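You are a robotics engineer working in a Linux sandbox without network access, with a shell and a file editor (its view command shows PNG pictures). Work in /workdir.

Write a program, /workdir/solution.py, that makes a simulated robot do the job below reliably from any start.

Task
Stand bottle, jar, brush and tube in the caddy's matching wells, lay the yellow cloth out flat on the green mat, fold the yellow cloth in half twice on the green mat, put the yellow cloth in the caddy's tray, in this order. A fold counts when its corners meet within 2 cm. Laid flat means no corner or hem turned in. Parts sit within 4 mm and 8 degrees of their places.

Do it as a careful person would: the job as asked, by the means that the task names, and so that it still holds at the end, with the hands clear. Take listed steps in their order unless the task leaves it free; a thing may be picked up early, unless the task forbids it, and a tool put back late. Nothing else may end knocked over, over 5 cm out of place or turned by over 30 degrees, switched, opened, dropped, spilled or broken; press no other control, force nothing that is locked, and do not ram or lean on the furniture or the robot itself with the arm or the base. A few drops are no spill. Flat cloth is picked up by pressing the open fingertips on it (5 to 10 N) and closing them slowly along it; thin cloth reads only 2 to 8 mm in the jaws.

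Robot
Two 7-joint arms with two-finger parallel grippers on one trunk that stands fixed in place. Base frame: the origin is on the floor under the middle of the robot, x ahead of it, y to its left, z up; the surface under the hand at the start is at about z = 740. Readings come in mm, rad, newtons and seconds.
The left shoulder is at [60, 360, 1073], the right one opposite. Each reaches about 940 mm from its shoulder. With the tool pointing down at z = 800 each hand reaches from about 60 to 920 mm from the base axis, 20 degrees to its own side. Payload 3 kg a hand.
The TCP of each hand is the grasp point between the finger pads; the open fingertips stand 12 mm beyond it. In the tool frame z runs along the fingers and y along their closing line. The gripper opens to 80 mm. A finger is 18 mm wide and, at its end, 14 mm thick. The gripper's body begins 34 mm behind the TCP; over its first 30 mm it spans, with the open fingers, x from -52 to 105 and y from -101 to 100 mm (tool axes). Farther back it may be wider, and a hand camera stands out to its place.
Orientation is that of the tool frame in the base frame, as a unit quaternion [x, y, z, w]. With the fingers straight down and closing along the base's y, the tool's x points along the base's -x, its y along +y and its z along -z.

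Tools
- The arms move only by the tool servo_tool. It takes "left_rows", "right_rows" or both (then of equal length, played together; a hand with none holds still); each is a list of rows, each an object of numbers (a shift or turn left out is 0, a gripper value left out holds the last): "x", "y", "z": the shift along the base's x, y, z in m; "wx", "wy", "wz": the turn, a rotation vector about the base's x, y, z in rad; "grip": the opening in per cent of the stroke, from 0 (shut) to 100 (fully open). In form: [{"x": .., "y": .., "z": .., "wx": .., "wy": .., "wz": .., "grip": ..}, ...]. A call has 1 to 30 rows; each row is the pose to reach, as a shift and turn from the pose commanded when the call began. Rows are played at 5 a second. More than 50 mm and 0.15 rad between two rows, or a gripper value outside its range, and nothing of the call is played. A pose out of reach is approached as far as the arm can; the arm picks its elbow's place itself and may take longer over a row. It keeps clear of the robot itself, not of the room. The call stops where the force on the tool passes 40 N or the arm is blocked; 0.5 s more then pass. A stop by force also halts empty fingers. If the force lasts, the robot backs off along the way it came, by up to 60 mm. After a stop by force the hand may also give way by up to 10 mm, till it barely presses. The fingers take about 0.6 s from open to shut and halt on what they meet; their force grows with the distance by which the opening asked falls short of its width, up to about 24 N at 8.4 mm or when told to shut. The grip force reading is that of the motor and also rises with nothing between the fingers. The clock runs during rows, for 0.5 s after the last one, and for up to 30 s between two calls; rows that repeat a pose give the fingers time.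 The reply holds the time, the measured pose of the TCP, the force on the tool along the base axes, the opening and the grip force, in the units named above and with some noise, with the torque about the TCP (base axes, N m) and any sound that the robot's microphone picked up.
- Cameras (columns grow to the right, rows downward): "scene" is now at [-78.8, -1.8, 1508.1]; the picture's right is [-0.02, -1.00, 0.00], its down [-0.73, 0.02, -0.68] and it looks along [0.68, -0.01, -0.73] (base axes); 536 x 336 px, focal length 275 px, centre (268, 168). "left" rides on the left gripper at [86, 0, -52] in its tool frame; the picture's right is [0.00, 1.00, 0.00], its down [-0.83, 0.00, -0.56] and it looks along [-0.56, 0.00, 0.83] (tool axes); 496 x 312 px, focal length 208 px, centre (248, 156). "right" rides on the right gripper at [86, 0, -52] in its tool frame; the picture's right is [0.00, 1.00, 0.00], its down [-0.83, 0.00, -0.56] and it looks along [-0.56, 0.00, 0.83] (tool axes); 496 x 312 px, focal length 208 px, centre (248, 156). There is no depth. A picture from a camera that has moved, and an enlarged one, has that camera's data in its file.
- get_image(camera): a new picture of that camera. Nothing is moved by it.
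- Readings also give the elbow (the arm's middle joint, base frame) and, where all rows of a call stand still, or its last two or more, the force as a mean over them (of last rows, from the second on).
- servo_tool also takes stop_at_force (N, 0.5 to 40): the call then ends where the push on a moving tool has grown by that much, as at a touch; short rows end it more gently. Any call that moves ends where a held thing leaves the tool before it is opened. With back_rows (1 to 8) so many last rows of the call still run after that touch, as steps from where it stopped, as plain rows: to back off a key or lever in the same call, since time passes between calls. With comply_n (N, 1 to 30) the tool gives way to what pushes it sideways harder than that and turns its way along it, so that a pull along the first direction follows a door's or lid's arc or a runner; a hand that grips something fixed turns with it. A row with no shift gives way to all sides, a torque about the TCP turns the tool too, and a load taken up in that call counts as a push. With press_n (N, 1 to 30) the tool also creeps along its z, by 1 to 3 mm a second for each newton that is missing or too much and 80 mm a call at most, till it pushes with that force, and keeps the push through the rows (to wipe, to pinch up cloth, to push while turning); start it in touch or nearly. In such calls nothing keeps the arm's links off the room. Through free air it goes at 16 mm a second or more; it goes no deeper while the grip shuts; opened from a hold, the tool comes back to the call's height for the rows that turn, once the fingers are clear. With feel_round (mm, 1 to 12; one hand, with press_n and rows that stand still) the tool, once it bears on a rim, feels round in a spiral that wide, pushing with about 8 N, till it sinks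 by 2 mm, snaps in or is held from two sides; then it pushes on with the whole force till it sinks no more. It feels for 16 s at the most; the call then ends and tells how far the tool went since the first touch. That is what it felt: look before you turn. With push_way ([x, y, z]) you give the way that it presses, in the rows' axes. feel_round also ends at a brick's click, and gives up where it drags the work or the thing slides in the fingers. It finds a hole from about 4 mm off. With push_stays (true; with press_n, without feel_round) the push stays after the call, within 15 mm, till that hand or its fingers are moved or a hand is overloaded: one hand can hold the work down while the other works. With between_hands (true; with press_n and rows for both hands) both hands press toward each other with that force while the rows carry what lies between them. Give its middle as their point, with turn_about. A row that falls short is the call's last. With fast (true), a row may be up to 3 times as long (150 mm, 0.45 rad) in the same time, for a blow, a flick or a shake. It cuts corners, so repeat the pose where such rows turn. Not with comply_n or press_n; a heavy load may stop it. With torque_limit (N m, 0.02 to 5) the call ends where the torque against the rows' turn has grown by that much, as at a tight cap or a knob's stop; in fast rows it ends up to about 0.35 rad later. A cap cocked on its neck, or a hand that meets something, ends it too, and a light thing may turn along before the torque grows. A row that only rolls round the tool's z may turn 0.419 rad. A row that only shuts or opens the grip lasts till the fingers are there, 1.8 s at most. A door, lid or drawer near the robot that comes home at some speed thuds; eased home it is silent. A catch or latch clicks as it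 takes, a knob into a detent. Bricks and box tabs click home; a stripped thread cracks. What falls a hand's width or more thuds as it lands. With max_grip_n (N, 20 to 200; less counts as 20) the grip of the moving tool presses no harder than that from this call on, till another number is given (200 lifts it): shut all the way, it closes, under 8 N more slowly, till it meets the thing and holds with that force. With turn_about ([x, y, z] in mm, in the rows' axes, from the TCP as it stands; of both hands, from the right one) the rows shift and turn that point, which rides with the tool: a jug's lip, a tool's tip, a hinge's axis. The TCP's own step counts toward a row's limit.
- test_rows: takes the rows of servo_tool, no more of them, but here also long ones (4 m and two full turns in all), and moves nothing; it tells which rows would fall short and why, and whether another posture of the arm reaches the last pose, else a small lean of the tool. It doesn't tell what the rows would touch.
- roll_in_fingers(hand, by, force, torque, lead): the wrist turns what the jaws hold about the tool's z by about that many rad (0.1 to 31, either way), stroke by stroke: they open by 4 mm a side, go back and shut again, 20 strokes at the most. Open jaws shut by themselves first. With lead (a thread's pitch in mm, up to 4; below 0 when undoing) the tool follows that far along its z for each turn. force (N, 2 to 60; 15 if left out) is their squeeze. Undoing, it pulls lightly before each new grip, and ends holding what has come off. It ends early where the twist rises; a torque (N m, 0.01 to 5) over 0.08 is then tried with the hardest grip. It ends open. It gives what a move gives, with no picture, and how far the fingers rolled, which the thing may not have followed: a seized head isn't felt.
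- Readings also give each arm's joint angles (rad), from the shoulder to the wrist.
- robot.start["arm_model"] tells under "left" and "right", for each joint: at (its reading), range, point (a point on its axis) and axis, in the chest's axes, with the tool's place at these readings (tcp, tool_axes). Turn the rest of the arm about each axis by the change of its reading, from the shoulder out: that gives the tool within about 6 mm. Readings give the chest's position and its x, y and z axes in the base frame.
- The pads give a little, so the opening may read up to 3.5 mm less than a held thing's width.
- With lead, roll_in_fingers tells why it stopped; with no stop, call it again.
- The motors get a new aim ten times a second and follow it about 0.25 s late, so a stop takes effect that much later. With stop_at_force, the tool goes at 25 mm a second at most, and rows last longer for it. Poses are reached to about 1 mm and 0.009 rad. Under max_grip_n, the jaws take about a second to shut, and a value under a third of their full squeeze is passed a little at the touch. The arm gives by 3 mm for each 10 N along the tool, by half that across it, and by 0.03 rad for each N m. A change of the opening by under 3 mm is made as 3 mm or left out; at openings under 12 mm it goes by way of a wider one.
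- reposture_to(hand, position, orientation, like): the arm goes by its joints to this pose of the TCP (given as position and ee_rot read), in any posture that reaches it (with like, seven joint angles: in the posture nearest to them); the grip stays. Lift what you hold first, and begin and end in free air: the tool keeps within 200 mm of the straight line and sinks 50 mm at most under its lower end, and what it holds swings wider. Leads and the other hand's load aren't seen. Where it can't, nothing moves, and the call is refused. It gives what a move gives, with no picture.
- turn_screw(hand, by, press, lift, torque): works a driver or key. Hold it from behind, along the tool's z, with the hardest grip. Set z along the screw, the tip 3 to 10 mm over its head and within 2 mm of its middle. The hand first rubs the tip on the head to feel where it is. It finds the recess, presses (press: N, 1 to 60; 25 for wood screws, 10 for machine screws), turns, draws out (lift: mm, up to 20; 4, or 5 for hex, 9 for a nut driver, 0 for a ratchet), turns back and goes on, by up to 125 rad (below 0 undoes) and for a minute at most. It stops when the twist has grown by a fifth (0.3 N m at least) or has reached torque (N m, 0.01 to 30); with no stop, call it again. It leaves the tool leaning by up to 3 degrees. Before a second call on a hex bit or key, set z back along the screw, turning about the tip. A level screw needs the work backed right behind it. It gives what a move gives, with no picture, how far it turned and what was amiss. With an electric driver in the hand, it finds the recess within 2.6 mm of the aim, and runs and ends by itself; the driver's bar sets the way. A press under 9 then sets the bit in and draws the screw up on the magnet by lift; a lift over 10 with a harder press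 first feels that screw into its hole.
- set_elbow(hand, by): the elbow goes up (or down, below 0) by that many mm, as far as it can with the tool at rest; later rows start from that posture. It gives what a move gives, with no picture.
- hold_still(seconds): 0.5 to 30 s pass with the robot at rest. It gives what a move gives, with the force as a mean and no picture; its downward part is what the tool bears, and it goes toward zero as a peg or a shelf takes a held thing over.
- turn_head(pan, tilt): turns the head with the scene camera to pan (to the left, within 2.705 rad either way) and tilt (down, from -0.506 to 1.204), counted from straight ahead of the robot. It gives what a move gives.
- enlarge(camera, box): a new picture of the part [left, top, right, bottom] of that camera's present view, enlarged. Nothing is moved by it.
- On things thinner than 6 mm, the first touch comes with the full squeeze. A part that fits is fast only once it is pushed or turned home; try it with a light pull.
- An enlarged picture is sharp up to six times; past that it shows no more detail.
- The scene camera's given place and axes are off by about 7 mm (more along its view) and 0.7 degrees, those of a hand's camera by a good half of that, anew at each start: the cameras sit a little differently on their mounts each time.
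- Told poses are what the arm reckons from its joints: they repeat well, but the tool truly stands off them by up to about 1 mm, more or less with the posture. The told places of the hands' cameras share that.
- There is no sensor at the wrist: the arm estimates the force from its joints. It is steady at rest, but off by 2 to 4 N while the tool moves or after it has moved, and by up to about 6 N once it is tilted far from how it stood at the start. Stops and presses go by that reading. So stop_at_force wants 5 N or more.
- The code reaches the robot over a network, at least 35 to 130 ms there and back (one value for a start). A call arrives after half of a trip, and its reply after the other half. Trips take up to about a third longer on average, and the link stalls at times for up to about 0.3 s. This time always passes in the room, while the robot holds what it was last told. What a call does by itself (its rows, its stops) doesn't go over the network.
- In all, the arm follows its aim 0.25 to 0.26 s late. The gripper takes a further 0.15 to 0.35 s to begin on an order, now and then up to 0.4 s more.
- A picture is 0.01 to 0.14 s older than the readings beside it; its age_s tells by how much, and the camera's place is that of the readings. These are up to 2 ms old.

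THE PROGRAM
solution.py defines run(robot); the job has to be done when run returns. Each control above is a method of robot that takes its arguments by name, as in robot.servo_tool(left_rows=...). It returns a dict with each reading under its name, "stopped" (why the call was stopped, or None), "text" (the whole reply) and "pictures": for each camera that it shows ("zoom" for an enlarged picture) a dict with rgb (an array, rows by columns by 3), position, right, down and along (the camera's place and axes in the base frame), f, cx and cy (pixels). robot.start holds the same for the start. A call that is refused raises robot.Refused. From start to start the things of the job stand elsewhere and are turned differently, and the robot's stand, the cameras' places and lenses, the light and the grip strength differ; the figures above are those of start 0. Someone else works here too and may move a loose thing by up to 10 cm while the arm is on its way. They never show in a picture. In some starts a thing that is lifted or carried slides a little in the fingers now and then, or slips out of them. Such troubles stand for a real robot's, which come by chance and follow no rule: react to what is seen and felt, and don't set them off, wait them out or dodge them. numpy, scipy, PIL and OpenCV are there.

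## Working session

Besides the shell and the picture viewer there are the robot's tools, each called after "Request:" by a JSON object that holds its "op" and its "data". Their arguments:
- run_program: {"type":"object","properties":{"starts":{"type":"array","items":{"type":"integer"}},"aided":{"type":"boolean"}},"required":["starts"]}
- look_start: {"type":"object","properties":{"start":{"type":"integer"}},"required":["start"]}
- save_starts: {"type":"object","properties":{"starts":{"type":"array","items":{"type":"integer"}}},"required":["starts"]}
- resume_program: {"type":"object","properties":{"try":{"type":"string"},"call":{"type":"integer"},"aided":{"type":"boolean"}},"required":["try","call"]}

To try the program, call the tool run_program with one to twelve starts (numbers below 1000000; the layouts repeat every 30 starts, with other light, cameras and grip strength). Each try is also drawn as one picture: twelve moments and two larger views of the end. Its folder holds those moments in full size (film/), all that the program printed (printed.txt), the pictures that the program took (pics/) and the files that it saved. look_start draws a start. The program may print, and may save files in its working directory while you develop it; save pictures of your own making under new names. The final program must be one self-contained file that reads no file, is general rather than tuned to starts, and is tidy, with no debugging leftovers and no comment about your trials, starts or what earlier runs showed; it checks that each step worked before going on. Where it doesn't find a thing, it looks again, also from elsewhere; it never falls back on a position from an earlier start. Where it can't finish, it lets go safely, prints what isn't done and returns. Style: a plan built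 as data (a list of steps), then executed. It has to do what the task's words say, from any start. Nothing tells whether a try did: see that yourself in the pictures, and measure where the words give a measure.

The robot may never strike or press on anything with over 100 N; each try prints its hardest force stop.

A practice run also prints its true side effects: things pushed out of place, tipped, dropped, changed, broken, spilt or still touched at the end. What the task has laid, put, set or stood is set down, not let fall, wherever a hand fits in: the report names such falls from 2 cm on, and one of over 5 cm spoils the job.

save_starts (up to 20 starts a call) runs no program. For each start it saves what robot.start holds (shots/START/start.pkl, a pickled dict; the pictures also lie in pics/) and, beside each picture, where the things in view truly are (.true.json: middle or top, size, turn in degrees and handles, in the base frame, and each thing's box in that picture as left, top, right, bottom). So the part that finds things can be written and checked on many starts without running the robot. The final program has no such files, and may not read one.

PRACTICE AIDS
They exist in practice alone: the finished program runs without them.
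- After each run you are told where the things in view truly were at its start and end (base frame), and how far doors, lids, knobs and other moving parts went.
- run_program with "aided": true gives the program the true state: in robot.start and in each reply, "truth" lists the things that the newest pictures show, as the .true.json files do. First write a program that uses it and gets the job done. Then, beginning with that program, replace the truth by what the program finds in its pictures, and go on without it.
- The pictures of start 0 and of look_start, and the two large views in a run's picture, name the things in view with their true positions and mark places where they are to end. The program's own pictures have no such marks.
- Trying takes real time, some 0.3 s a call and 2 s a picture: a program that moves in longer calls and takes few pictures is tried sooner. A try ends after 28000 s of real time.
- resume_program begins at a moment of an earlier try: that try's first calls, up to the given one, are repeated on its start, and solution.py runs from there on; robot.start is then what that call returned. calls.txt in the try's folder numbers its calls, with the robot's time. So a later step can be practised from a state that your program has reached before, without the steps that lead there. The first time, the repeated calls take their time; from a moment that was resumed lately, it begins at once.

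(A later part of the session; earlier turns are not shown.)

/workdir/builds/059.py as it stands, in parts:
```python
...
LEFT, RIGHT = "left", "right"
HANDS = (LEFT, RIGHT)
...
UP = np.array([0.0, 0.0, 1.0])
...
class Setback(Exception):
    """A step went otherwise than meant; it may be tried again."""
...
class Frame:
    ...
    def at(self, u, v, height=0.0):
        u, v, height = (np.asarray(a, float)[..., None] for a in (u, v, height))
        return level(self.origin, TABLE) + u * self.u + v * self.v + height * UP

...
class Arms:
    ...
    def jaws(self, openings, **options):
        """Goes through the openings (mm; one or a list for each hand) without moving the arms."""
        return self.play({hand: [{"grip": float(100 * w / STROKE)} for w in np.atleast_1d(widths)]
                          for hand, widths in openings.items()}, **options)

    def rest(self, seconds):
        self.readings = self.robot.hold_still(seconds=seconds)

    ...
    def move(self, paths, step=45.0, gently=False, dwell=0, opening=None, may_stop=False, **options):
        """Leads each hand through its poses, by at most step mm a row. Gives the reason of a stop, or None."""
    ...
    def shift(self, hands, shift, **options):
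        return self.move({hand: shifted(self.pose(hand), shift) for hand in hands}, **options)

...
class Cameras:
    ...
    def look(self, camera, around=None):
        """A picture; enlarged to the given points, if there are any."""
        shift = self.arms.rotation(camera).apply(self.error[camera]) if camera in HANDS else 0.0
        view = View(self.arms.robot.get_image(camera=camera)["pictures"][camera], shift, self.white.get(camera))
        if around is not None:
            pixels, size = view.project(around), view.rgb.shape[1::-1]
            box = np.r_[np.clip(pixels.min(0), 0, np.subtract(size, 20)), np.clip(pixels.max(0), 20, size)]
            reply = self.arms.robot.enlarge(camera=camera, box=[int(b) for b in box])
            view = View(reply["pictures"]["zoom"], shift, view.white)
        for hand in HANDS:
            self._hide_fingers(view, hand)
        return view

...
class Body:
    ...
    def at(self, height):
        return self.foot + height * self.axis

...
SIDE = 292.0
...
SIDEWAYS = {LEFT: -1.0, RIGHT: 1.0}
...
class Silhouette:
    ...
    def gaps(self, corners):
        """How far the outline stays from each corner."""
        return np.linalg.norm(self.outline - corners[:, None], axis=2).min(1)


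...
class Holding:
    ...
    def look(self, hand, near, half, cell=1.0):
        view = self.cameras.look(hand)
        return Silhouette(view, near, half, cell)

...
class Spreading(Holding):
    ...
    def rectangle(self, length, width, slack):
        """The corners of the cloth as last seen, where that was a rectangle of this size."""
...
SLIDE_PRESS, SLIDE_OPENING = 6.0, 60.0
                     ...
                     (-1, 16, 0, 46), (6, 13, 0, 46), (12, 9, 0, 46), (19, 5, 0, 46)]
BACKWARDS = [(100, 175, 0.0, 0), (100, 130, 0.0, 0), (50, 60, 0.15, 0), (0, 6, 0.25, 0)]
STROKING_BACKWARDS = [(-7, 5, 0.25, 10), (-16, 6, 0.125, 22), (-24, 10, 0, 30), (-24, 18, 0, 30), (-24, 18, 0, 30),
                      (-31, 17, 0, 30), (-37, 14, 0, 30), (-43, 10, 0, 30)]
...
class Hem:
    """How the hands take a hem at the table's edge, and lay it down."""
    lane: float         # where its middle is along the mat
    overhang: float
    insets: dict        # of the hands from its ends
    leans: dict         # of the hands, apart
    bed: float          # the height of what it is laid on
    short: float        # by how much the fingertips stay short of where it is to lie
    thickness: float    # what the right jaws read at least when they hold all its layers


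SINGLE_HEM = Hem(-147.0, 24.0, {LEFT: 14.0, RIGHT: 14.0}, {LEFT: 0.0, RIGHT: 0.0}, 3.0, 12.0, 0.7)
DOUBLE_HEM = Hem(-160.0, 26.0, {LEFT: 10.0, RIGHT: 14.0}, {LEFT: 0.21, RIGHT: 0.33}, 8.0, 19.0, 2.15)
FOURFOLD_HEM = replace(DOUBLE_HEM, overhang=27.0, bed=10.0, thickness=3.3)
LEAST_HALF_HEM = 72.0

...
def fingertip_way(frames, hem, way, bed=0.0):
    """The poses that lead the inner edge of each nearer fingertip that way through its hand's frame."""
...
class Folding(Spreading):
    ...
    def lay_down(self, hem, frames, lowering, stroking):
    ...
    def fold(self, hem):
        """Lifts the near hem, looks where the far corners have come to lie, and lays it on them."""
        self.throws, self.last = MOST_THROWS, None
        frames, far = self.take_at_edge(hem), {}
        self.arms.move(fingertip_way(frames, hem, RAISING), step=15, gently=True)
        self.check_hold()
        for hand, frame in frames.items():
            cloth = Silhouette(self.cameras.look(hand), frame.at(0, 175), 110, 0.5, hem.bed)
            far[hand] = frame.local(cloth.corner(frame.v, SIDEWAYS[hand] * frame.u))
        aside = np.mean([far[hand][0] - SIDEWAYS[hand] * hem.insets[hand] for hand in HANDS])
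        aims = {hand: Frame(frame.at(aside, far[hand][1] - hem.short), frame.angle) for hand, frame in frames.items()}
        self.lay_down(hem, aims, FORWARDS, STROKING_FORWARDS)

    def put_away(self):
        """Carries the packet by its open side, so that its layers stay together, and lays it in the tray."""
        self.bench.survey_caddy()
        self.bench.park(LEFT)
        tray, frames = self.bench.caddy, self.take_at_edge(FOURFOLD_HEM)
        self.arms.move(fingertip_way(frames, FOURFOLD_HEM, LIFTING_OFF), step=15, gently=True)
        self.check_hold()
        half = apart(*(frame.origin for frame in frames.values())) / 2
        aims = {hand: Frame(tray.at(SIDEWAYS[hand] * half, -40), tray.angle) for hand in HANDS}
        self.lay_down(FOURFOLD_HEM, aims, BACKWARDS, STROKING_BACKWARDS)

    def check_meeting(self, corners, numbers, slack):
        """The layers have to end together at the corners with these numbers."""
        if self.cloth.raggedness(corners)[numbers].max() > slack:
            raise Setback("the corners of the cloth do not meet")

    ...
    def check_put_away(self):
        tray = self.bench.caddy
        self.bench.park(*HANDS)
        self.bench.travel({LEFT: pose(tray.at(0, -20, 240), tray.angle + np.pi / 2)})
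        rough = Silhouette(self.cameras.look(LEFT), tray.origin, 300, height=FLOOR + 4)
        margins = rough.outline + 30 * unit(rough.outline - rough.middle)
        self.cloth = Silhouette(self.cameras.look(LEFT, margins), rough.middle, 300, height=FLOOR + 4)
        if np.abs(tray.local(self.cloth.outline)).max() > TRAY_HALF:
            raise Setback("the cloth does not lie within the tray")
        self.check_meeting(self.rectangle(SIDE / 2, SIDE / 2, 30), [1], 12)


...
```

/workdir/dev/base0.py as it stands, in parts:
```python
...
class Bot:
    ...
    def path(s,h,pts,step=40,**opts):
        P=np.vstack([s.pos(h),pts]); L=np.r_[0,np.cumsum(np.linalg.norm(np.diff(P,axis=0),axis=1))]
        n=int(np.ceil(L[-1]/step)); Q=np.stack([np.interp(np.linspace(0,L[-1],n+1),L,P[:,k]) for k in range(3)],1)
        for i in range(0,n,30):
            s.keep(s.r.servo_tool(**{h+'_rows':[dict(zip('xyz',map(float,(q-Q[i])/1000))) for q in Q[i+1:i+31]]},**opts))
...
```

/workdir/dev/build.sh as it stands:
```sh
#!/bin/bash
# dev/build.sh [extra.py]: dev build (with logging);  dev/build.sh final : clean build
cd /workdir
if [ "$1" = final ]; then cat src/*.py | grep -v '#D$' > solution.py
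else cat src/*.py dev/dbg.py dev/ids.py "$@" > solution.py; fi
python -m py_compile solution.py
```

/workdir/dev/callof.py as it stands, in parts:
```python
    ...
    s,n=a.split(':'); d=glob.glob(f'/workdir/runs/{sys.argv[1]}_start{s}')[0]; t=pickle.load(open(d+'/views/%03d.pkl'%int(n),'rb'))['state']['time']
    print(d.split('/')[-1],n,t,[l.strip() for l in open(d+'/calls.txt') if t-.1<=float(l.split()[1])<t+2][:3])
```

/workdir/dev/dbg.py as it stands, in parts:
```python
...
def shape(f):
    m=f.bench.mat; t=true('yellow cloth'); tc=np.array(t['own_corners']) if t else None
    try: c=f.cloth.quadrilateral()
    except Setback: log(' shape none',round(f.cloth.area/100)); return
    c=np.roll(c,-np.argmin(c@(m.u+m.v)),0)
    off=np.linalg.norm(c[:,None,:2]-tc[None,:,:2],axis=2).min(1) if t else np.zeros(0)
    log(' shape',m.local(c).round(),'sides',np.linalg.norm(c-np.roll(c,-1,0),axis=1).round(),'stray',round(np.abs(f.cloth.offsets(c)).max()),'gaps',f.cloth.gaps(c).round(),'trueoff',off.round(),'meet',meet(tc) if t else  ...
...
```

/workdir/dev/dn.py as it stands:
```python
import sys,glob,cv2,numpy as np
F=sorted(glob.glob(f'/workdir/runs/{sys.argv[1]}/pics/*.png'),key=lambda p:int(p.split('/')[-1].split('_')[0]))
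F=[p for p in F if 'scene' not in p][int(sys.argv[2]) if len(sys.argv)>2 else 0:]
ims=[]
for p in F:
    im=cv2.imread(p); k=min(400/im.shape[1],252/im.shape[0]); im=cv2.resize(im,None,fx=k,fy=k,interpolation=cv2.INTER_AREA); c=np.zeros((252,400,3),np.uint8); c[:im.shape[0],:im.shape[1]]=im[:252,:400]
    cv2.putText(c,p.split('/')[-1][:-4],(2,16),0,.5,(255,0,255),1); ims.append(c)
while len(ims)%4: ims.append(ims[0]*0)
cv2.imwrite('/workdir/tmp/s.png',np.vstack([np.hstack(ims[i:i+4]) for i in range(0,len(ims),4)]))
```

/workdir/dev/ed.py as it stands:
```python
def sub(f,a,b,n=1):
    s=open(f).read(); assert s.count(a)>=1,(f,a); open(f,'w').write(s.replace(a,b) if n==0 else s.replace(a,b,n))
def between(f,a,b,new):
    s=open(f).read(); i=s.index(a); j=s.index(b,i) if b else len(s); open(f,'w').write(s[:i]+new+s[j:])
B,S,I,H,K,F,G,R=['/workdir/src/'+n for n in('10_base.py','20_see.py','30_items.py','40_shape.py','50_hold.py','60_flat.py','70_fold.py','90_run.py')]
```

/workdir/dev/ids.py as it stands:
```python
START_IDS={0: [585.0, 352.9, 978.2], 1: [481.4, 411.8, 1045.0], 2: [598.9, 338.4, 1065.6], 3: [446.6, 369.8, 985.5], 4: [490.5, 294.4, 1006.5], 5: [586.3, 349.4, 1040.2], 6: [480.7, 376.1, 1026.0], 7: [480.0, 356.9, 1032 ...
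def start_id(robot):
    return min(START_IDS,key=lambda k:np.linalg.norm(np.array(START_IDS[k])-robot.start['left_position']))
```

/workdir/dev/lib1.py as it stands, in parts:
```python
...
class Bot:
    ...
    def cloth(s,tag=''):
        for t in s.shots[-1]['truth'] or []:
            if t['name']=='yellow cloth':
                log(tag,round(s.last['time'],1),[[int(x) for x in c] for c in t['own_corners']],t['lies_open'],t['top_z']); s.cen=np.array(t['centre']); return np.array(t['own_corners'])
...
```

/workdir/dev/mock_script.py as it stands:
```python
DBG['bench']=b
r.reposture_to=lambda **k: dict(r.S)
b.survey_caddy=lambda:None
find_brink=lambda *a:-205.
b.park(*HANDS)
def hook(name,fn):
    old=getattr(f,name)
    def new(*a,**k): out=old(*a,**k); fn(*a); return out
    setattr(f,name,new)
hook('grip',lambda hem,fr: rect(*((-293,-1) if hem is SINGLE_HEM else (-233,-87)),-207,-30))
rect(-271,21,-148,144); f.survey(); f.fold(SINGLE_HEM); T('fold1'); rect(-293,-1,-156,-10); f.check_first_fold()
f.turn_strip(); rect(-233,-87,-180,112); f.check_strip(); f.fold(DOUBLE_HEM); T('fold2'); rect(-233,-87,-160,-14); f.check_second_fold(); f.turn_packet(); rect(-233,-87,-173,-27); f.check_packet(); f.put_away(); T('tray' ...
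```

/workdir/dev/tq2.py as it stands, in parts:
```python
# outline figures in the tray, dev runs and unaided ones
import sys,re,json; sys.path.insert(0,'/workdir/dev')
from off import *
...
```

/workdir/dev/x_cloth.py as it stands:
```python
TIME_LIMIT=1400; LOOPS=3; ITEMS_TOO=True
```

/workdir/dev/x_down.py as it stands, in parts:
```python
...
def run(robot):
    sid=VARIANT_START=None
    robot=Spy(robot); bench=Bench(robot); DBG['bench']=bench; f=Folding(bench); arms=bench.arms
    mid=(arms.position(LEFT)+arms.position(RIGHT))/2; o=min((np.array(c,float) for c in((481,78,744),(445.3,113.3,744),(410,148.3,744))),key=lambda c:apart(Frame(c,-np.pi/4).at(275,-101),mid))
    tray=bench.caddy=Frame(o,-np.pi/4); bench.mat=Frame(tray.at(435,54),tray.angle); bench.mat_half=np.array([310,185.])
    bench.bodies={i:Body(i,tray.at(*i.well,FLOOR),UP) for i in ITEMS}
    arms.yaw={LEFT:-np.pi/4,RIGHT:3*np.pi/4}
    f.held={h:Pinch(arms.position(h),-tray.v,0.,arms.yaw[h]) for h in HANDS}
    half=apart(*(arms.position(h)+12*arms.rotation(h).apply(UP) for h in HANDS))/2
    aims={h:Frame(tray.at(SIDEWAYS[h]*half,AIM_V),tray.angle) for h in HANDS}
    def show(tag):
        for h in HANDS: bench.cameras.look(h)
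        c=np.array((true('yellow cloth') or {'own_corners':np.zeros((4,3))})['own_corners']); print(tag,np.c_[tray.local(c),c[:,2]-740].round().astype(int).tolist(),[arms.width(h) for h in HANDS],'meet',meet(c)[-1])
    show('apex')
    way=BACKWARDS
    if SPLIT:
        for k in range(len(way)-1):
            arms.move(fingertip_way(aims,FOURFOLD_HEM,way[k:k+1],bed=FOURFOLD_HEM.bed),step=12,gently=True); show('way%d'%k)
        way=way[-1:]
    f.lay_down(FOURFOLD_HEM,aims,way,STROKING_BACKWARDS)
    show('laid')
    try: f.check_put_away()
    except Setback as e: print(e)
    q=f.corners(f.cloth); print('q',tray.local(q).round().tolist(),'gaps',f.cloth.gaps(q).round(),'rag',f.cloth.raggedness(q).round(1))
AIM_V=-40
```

View /workdir/tmp/s.png

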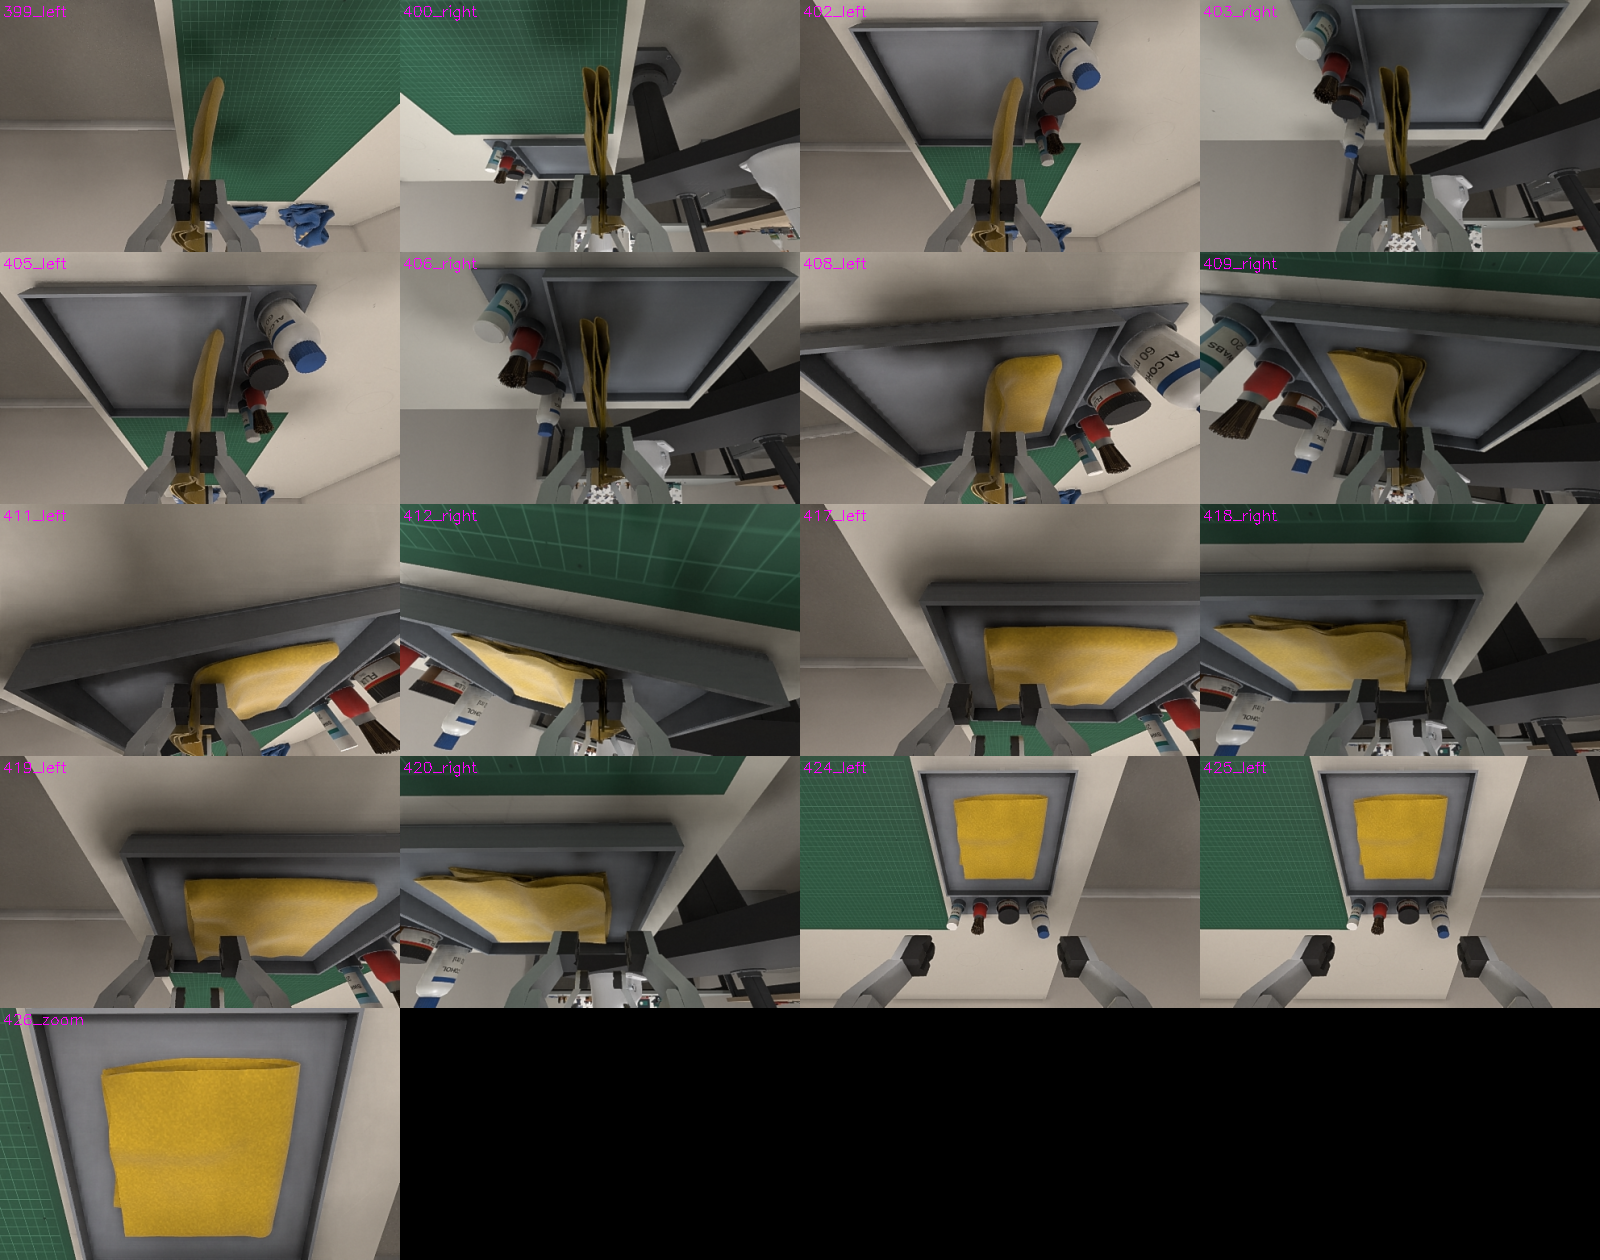

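```bash
cd /workdir; cat > dev/var.sh <<'EOF'
#!/bin/bash
cd /workdir; printf '%s\n' "$@" > /tmp/var.py; dev/build.sh dev/x_down.py /tmp/var.py
EOF
chmod +x dev/var.sh; dev/var.sh "SPLIT=True" "BACKWARDS=[(122,175,0.0,0),(122,130,0.0,0),(62,64,0.15,0),(0,6,0.25,0)]"
```

```text
(no output)
```

Request:
{"op": "resume_program", "data": {"try": "059_start100", "call": 350, "aided": true}}

```text
start 100: the program ran to its end; ended at 697 s after 28 calls; force stops 0; side effects: none; picture: runs/061_start100/film.png
truly, at the start (base frame, mm): alcohol bottle middle [477.0, 152.0, 788.0], turned -45.0 degrees; flux jar middle [481.0, 7.0, 765.0], turned -45.0 degrees; dusting brush middle [407.0, 74.0, 783.0], turned -45.0 degrees; swab tube middle [548.0, 81.0, 778.0], turned -45.0 degrees; yellow cloth middle [819.0, -204.0, 758.0], its own corners [[892.0, -138.0, 741.0], [866.0, -225.0, 741.0], [788.0, -258.0, 744.0], [729.0, -131.0, 741.0]], 21% lying open; green mat top [827.0, -191.0, 740.0], turned -45.0 degrees; caddy's tray top [481.0, 78.0, 744.0], turned -45.0 degrees; cleaning caddy middle [506.0, 103.0, 751.0], turned -45.0 degrees
truly, at the end (base frame, mm): alcohol bottle middle [524.0, 241.0, 788.0], turned -45.0 degrees; flux jar middle [568.0, 195.0, 765.0], turned -45.0 degrees; dusting brush middle [613.0, 153.0, 783.0], turned -45.0 degrees; swab tube middle [648.0, 117.0, 778.0], turned -45.0 degrees; yellow cloth middle [475.0, 77.0, 748.0], its own corners [[475.0, -22.0, 748.0], [481.0, -19.0, 751.0], [477.0, -17.0, 761.0], [475.0, -25.0, 745.0]], 26% lying open; green mat top [827.0, -191.0, 740.0], turned -45.0 degrees; caddy's tray top [481.0, 78.0, 744.0], turned -45.0 degrees; cleaning caddy middle [505.0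, 103.0, 751.0], turned -45.0 degrees
apex [[336, -101, 208], [339, -100, 206], [335, -99, 211], [340, -101, 206]] [5.5, 4.2] meet 7.0
way0 [[60, 81, 211], [63, 83, 208], [60, 84, 214], [64, 81, 208]] [5.5, 4.2] meet 8.0
way1 [[60, 81, 166], [63, 83, 164], [59, 83, 169], [64, 81, 164]] [5.5, 4.2] meet 7.0
way2 [[61, 18, 99], [64, 20, 96], [60, 21, 102], [65, 18, 96]] [5.5, 4.2] meet 8.0
laid [[66, -75, 8], [69, -69, 11], [64, -70, 21], [69, -77, 5]] [30.0, 29.6] meet 18.0
q [[-76.0, -72.0], [70.0, -72.0], [64.0, 85.0], [-78.0, 78.0]] gaps [3. 4. 1. 3.] rag [1.9 3.  2.3 4.6]
```

```bash
cd /workdir; python dev/dn.py 061_start100 4
```

```text
(no output)
```

View /workdir/tmp/s.png

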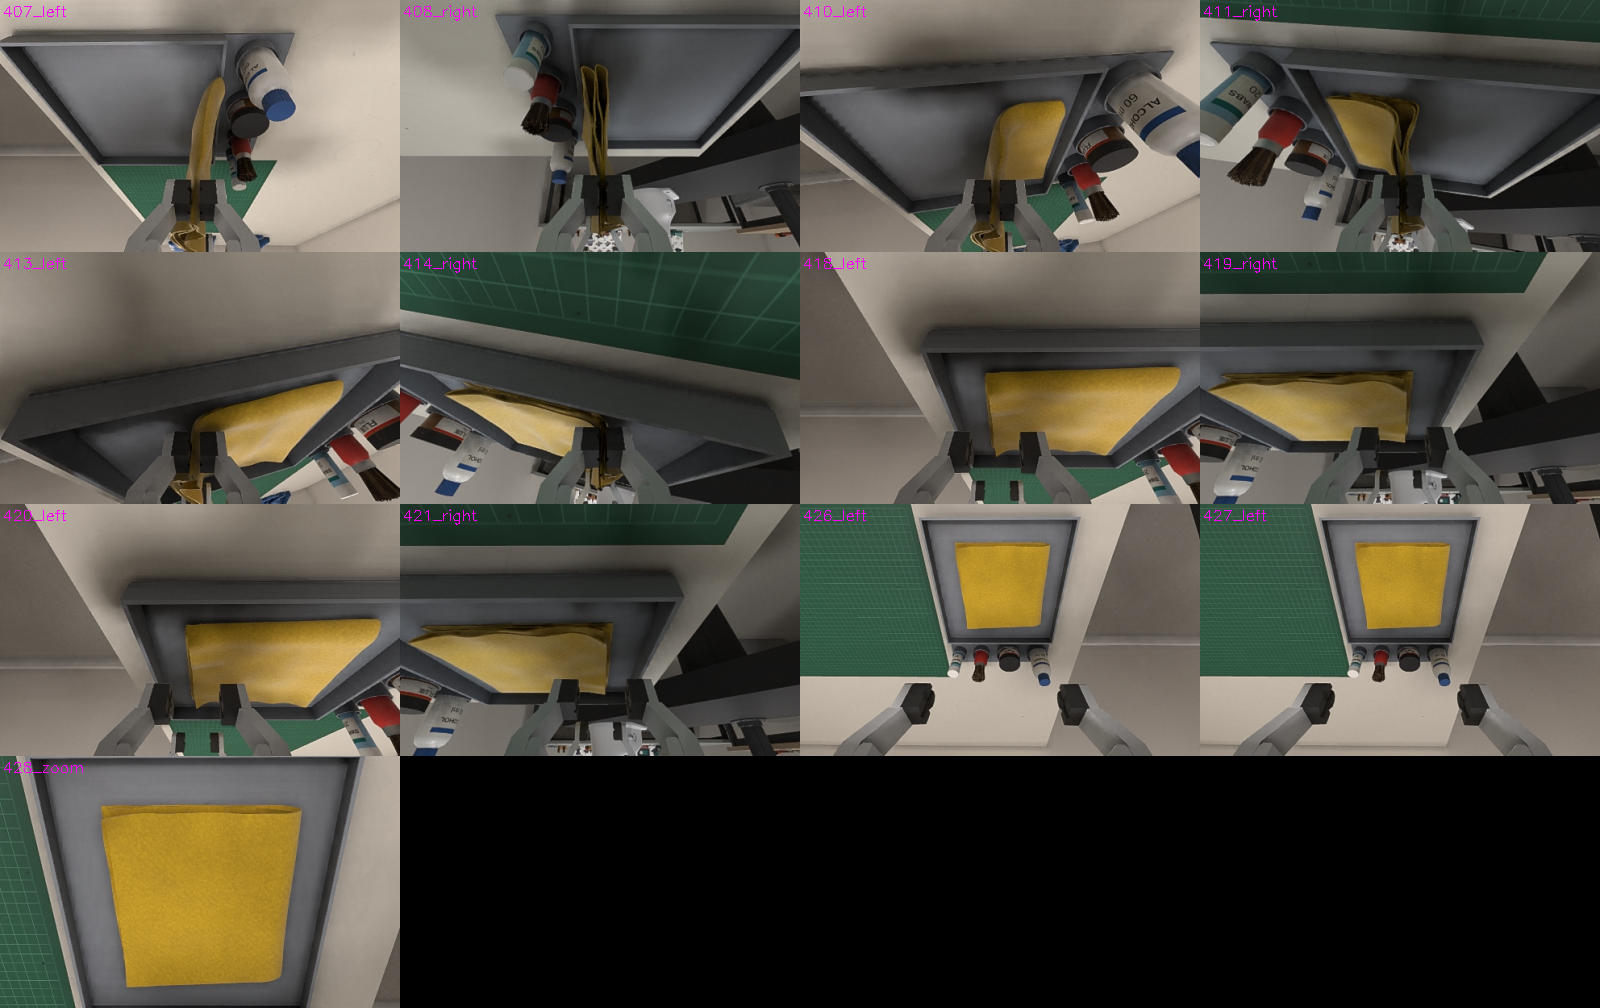

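```bash
cd /workdir; python - <<'EOF'
import sys; sys.path.insert(0,'/workdir/dev')
from ed import *
sub('dev/x_down.py',"""    show('laid')
""","""    show('laid')
    for v in PATS:
        w=lambda h:fingertip_way(aims,FOURFOLD_HEM,[(v,h,0.,0)],bed=FOURFOLD_HEM.bed)
        arms.move(w(45),opening=dict.fromkeys(HANDS,0),dwell=3); arms.move(w(6),step=8)
        arms.jaws(dict.fromkeys(HANDS,[0]*6),press_n=SLIDE_PRESS); arms.shift(HANDS,45*UP,step=15); show('pat')
""")
sub('dev/x_down.py',"AIM_V=-40","AIM_V=-40; PATS=()")
sub('dev/x_down.py',"        for h in HANDS: bench.cameras.look(h)\n","        bench.cameras.look(RIGHT)\n")
EOF
dev/var.sh "SPLIT=False; PATS=(-24,)" "BACKWARDS=[(120,175,0.0,0),(120,130,0.0,0),(62,64,0.15,0),(0,6,0.25,0)]"
```

```text
(no output)
```

Request:
{"op": "resume_program", "data": {"try": "059_start100", "call": 350, "aided": true}}

```text
start 100: the program ran to its end; ended at 699 s after 22 calls; force stops 0; side effects: none; picture: runs/062_start100/film.png
truly, at the start (base frame, mm): alcohol bottle middle [477.0, 152.0, 788.0], turned -45.0 degrees; flux jar middle [481.0, 7.0, 765.0], turned -45.0 degrees; dusting brush middle [407.0, 74.0, 783.0], turned -45.0 degrees; swab tube middle [548.0, 81.0, 778.0], turned -45.0 degrees; yellow cloth middle [819.0, -204.0, 758.0], its own corners [[892.0, -138.0, 741.0], [866.0, -225.0, 741.0], [788.0, -258.0, 744.0], [729.0, -131.0, 741.0]], 21% lying open; green mat top [827.0, -191.0, 740.0], turned -45.0 degrees; caddy's tray top [481.0, 78.0, 744.0], turned -45.0 degrees; cleaning caddy middle [506.0, 103.0, 751.0], turned -45.0 degrees
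truly, at the end (base frame, mm): alcohol bottle middle [524.0, 241.0, 788.0], turned -45.0 degrees; flux jar middle [568.0, 195.0, 765.0], turned -45.0 degrees; dusting brush middle [613.0, 153.0, 783.0], turned -45.0 degrees; swab tube middle [648.0, 117.0, 778.0], turned -45.0 degrees; yellow cloth middle [471.0, 81.0, 748.0], its own corners [[475.0, -19.0, 748.0], [482.0, -15.0, 750.0], [477.0, -13.0, 761.0], [472.0, -18.0, 745.0]], 26% lying open; green mat top [827.0, -191.0, 740.0], turned -45.0 degrees; caddy's tray top [481.0, 78.0, 744.0], turned -45.0 degrees; cleaning caddy middle [505.0, 103.0, 751.0], turned -45.0 degrees
apex [[336, -101, 208], [339, -100, 206], [335, -99, 211], [340, -101, 206]] [5.5, 4.2] meet 7.0
laid [[64, -73, 8], [66, -66, 11], [62, -66, 21], [62, -74, 5]] [30.0, 29.6] meet 18.0
pat [[64, -73, 8], [66, -65, 10], [62, -67, 21], [62, -74, 5]] [0.0, 0.0] meet 17.0
q [[-81.0, -75.0], [68.0, -69.0], [55.0, 87.0], [-85.0, 73.0]] gaps [4. 5. 1. 2.] rag [3.2 4.6 1.8 4.2]
```

```bash
cd /workdir; python dev/dn.py 062_start100 1
```

```text
(no output)
```

View /workdir/tmp/s.png

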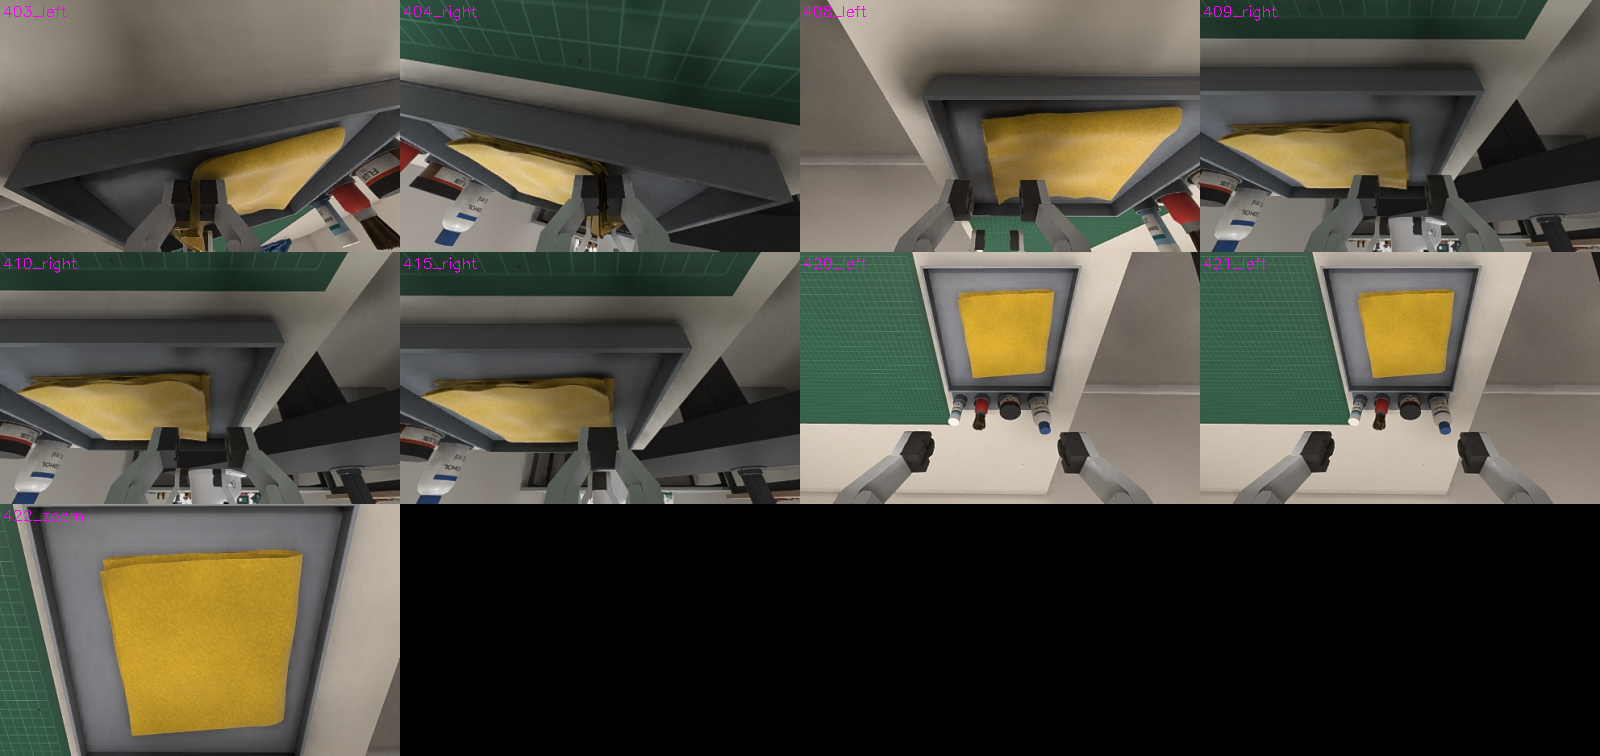

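```bash
cd /workdir; cat > dev/at.py <<'EOF'
# dev/at.py RUNDIR t1 t2..: the last K pictures before these times (unaided runs)
import sys,glob,cv2,numpy as np
d='/workdir/runs/'+sys.argv[1]; K=int(sys.argv[2])
C=[l.split() for l in open(d+'/calls.txt') if l[0].isdigit()]
T=[float(c[1]) for c in C if c[3] in('get_image','enlarge')]
F=sorted(glob.glob(d+'/pics/*.png'),key=lambda p:int(p.split('/')[-1].split('_')[0]))[3:]
assert len(F)==len(T),(len(F),len(T))
ims=[]
for t in map(float,sys.argv[3:]):
    i=np.searchsorted(T,t+.5)
    for k in range(i-K,i):
        im=cv2.imread(F[k]); s=min(320/im.shape[1],202/im.shape[0]); im=cv2.resize(im,None,fx=s,fy=s,interpolation=cv2.INTER_AREA); c=np.zeros((202,320,3),np.uint8); c[:im.shape[0],:im.shape[1]]=im[:202,:320]
        cv2.putText(c,F[k].split('/')[-1][:-4]+' %d'%T[k],(2,14),0,.45,(255,0,255),1); ims.append(c)
while len(ims)%5: ims.append(ims[0]*0)
cv2.imwrite('/workdir/tmp/s.png',np.vstack([np.hstack(ims[i:i+5]) for i in range(0,len(ims),5)]))
EOF
python dev/at.py 059_start106 5 1123 1198 1247 1660 2053 2124
```

```text
(no output)
```

View /workdir/tmp/s.png

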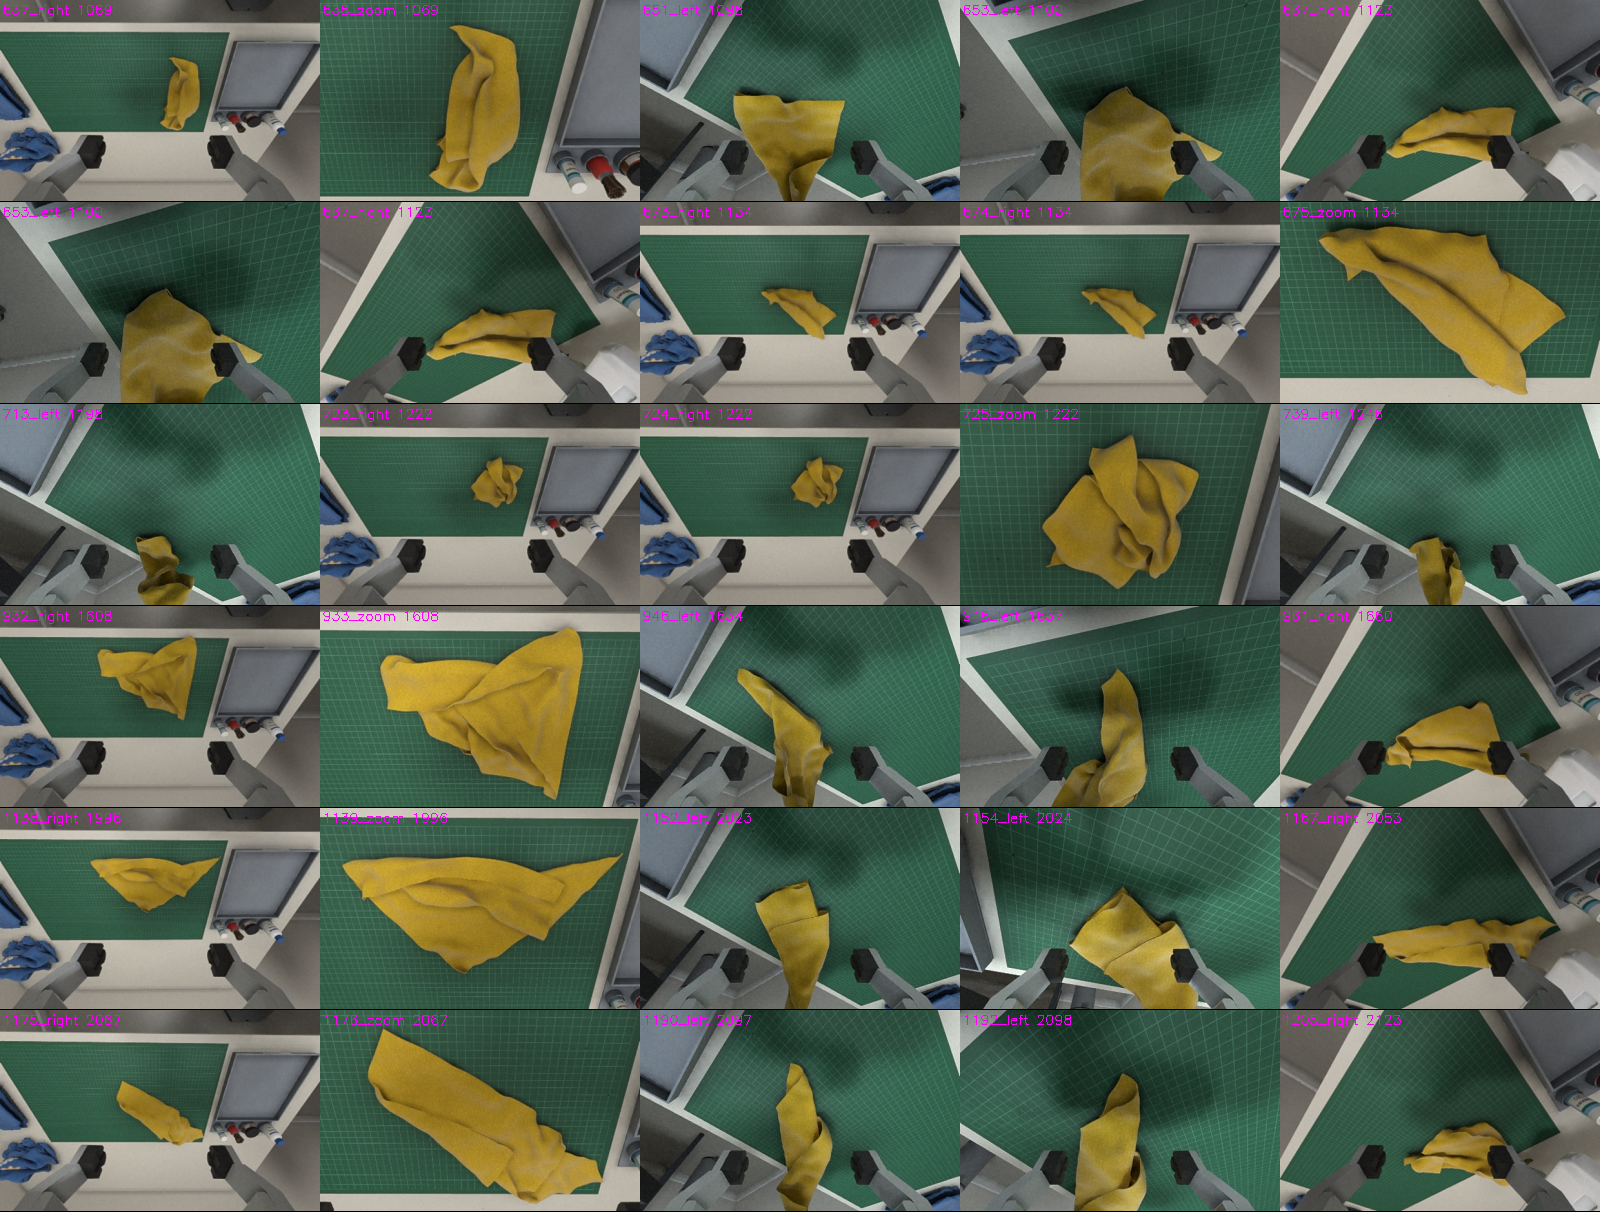

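```bash
cd /workdir; cat > /tmp/e5.py <<'EOF'
import sys; sys.path.insert(0,'/workdir/dev')
from ed import *
sub(G,"BACKWARDS = [(100, 175, 0.0, 0), (100, 130, 0.0, 0), (50, 60, 0.15, 0), (0, 6, 0.25, 0)]\n",
 "BACKWARDS = [(120, 175, 0.0, 0), (120, 130, 0.0, 0), (62, 64, 0.15, 0), (0, 6, 0.25, 0)]\n")
sub(G,"""    thickness: float    # what""","""    aside: float        # how far to the right it is laid, to allow for the shift of its layers in later handling
    thickness: float    # what""")
between(G,"SINGLE_HEM = Hem(","LEAST_HALF_HEM","""SINGLE_HEM = Hem(lane=-147.0, overhang=24.0, insets={LEFT: 14.0, RIGHT: 14.0}, leans={LEFT: 0.0, RIGHT: 0.0},
                 bed=3.0, short=12.0, aside=0.0, thickness=0.7)
DOUBLE_HEM = Hem(lane=-160.0, overhang=26.0, insets={LEFT: 10.0, RIGHT: 14.0}, leans={LEFT: 0.21, RIGHT: 0.33},
                 bed=8.0, short=19.0, aside=3.5, thickness=2.15)
FOURFOLD_HEM = replace(DOUBLE_HEM, overhang=28.0, bed=10.0, thickness=3.3)
""")
sub(G,"aside = np.mean([far[hand][0] - SIDEWAYS[hand] * hem.insets[hand] for hand in HANDS])","aside = hem.aside + np.mean([far[hand][0] - SIDEWAYS[hand] * hem.insets[hand] for hand in HANDS])")
sub(G,"""        self.lay_down(FOURFOLD_HEM, aims, BACKWARDS, STROKING_BACKWARDS)
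""","""        self.arms.move(fingertip_way(aims, FOURFOLD_HEM, BACKWARDS[:1], FOURFOLD_HEM.bed), step=12, gently=True)
        self.arms.rest(1.5)
        self.lay_down(FOURFOLD_HEM, aims, BACKWARDS[1:], STROKING_BACKWARDS)
""")
sub(G,'"""Carries the packet by its open side, so that its layers stay together, and lays it in the tray."""','"""Carries the packet by its open side, so that its layers stay together, and draws it taut into the tray."""')
sub(G,"""        self.check_meeting(self.rectangle(SIDE / 2, SIDE / 2, 30), [1], 12)
""","""        corners = self.rectangle(SIDE / 2, SIDE / 2, 26)
        self.check_meeting(corners, [1], 10.5)
        if self.cloth.gaps(corners)[1] > 8.5:
            raise Setback("the layers of the cloth have fanned out")
""")
EOF
python /tmp/e5.py; echo "TIME_LIMIT=1000; LOOPS=3; ITEMS_TOO=True" > dev/x_cloth.py; dev/build.sh dev/x_cloth.py; python dev/mock.py 2>&1 | tail
```

```text
fold1 39
  ! ['<module>', 'fold', 'take_at_edge', 'slide', 'move'] gap 34 room 3 []
  ! ['<module>', 'fold', 'take_at_edge', 'slide', 'shift', 'move'] gap 34 room 3 []
fold2 99
  ! ['<module>', 'put_away', 'take_at_edge', 'slide', 'move'] gap 36 room 3 []
  ! ['<module>', 'put_away', 'take_at_edge', 'slide', 'shift', 'move'] gap 36 room 3 []
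  ! ['<module>', 'put_away', 'lay_down', 'shift', 'move'] gap 50 room 5 []
tray 162
```

```bash
cd /workdir; python dev/at.py 059_start106 10 763; awk '$2>660 && $2<765' runs/059_start106/calls.txt | tr '\n' ';' | sed 's/ s servo_tool//g'; ls runs/059_start106/film
```

```text
368 662.1;369 663.4;370 667.1;371 669.4;372 669.4 s get_image;373 669.9 s get_image;374 670.0 s enlarge;375 673.6;376 673.6 s get_image;377 673.7 s get_image;378 675.5;379 677.1;380 678.9;381 681.6;382 682.8;383 685.5;384 687.7;385 689.3;386 691.6;387 692.4;388 693.1;389 695.7;390 699.8;391 701.7;392 701.7 s get_image;393 701.8 s get_image;394 703.6;395 705.1;396 706.9;397 708.6;398 709.9;399 712.9;400 715.1;401 716.6;402 719.0;403 719.7;404 720.5;405 723.0;406 727.1;407 729.0;408 729.2 s get_image;409 729.2 s get_image;410 731.0;411 732.8;412 734.6;413 736.3;414 737.5;415 740.4;416 742.6;417 744.1;418 746.5;419 747.2;420 748.0;421 750.5;422 754.0;423 758.4;424 760.7;425 762.3 s reposture_to;426 762.3 s get_image;427 763.0 s get_image;428 763.1 s enlarge;00_0s.png
01_78s.png
02_205s.png
03_397s.png
04_686s.png
05_951s.png
06_1446s.png
07_1973s.png
08_2431s.png
09_2836s.png
10_3491s.png
11_4040s.png
```

View /workdir/tmp/s.png

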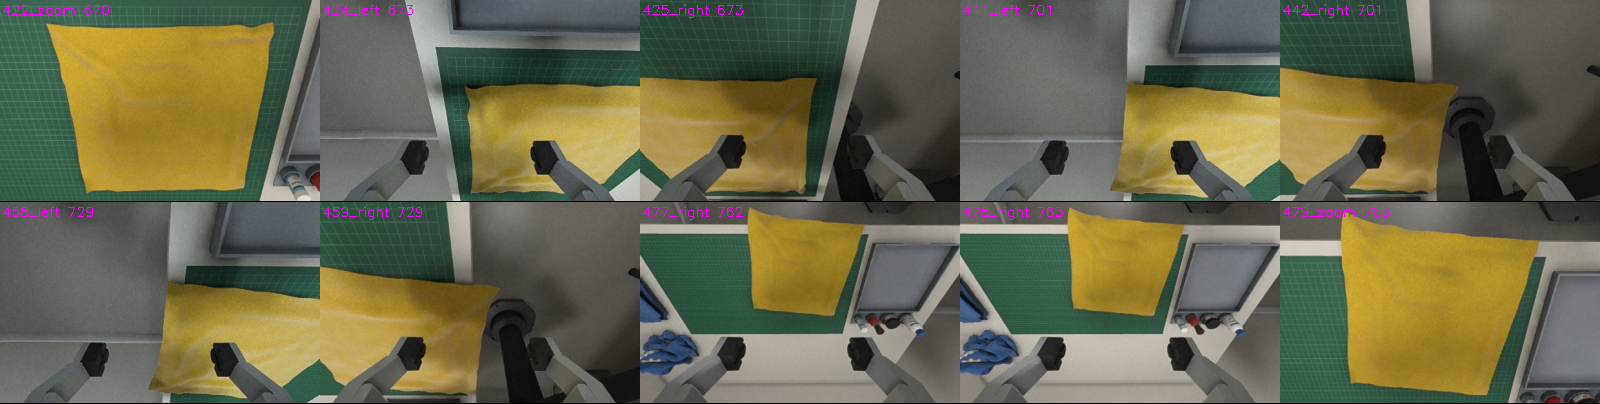

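```bash
cd /workdir; python - <<'EOF'
import cv2,numpy as np
im=cv2.imread('runs/059_start106/film/04_686s.png'); print(im.shape); h,w=im.shape[:2]
a=cv2.resize(im[int(.25*h):int(.8*h),int(.3*w):int(.8*w)],None,fx=3,fy=3,interpolation=cv2.INTER_CUBIC)
b=[cv2.imread(f'runs/059_start106/pics/{n}.png') for n in('424_left','441_left','458_left')]
W=1488; c=np.zeros((a.shape[0],W,3),np.uint8); c[:,:a.shape[1]]=a[:,:W]
cv2.imwrite('tmp/s.png',np.vstack([c,np.hstack(b)]))
EOF
grep -h " slid" runs/058_start*/log.txt | head -30
```

```text
(400, 640, 3)
 slid [13.9, 14.7] [[0.7, 0.5, 5.0], [2.8, 2.6, 7.2]]
  TRUE slid #89 [[-5, -222, -3], [-288, -218, -23], [-304, 59, 4], [-14, 59, 13]] 0.95 13.0
 snap slid #89 596.8 w 60.0 60.0 g 0.1 0.1
 slid [13.6, 13.8] [[0.4, 0.3, 4.8], [-1.5, 0.3, 5.4]]
  TRUE slid #64 [[-289, -230, -2], [-2, -227, -3], [5, 63, 2], [-286, 63, 1]] 0.97 8.0
 snap slid #64 452.0 w 59.7 59.7 g 0.0 0.0
 slid [15.2, 15.3] [[-2.3, 0.4, 6.3], [-2.0, 0.8, 4.1]]
  TRUE slid #75 [[-89, 112, 5], [-92, -179, 5], [-88, -183, 1], [-93, 114, 1]] 0.51 11.0
 snap slid #75 498.5 w 59.9 59.9 g 0.1 0.1
 slid [14.6, 16.7] [[1.5, 1.5, 5.3], [-0.6, 1.7, 6.5]]
  TRUE slid #80 [[-94, 64, 5], [-91, -227, -3], [-86, -230, -9], [-99, 65, 1]] 0.51 10.0
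 snap slid #80 518.6 w 59.9 59.9 g 0.1 0.1
 slid [16.2] [[-2.4, 1.3, 5.8]]
  TRUE slid #91 [[-95, -177, 4], [-93, -173, 7], [-92, -176, 12], [-95, -174, 1]] 0.24 22.0
 snap slid #91 564.5 w 79.9 59.7 g 0.1 0.0
 slid [17.9, 18.9] [[0.2, 1.2, 4.5], [-0.2, 0.4, 5.6]]
  TRUE slid #99 [[-93, -232, -6], [-91, -229, 0], [-91, -234, 6], [-93, -228, -9]] 0.24 15.0
 snap slid #99 598.5 w 59.9 59.7 g 0.0 0.1
 slid [13.4, 13.7] [[-0.2, 1.3, 4.4], [-0.6, -0.1, 6.2]]
  TRUE slid #193 [[-2, -227, -1], [-23, 54, 14], [-305, 47, 8], [-289, -219, -30]] 0.94 14.0
 snap slid #193 1257.3 w 59.7 59.9 g 0.0 0.0
 slid [14.7, 15.1] [[-2.0, 1.9, 6.1], [-0.5, -0.1, 5.6]]
  TRUE slid #204 [[-94, -182, 7], [-92, -176, 8], [-95, 115, 6], [-88, 105, 6]] 0.5 16.0
 snap slid #204 1305.4 w 59.9 59.7 g 0.0 0.2
 slid [14.6, 16.5] [[2.2, 1.1, 5.8], [-1.5, 2.8, 6.1]]
  TRUE slid #209 [[-91, -232, -4], [-91, -227, -1], [-99, 66, 6], [-91, 55, 6]] 0.5 16.0
 snap slid #209 1325.8 w 59.9 59.7 g 0.1 0.1
 slid [13.8, 13.9] [[1.3, -0.2, 7.3], [-0.3, 1.1, 4.8]]
  TRUE slid #144 [[-297, 66, 1], [-287, -225, -2], [-1, -222, -6], [-8, 58, 3]] 0.96 15.0
 snap slid #144 1100.3 w 60.0 60.0 g 0.0 0.0
```

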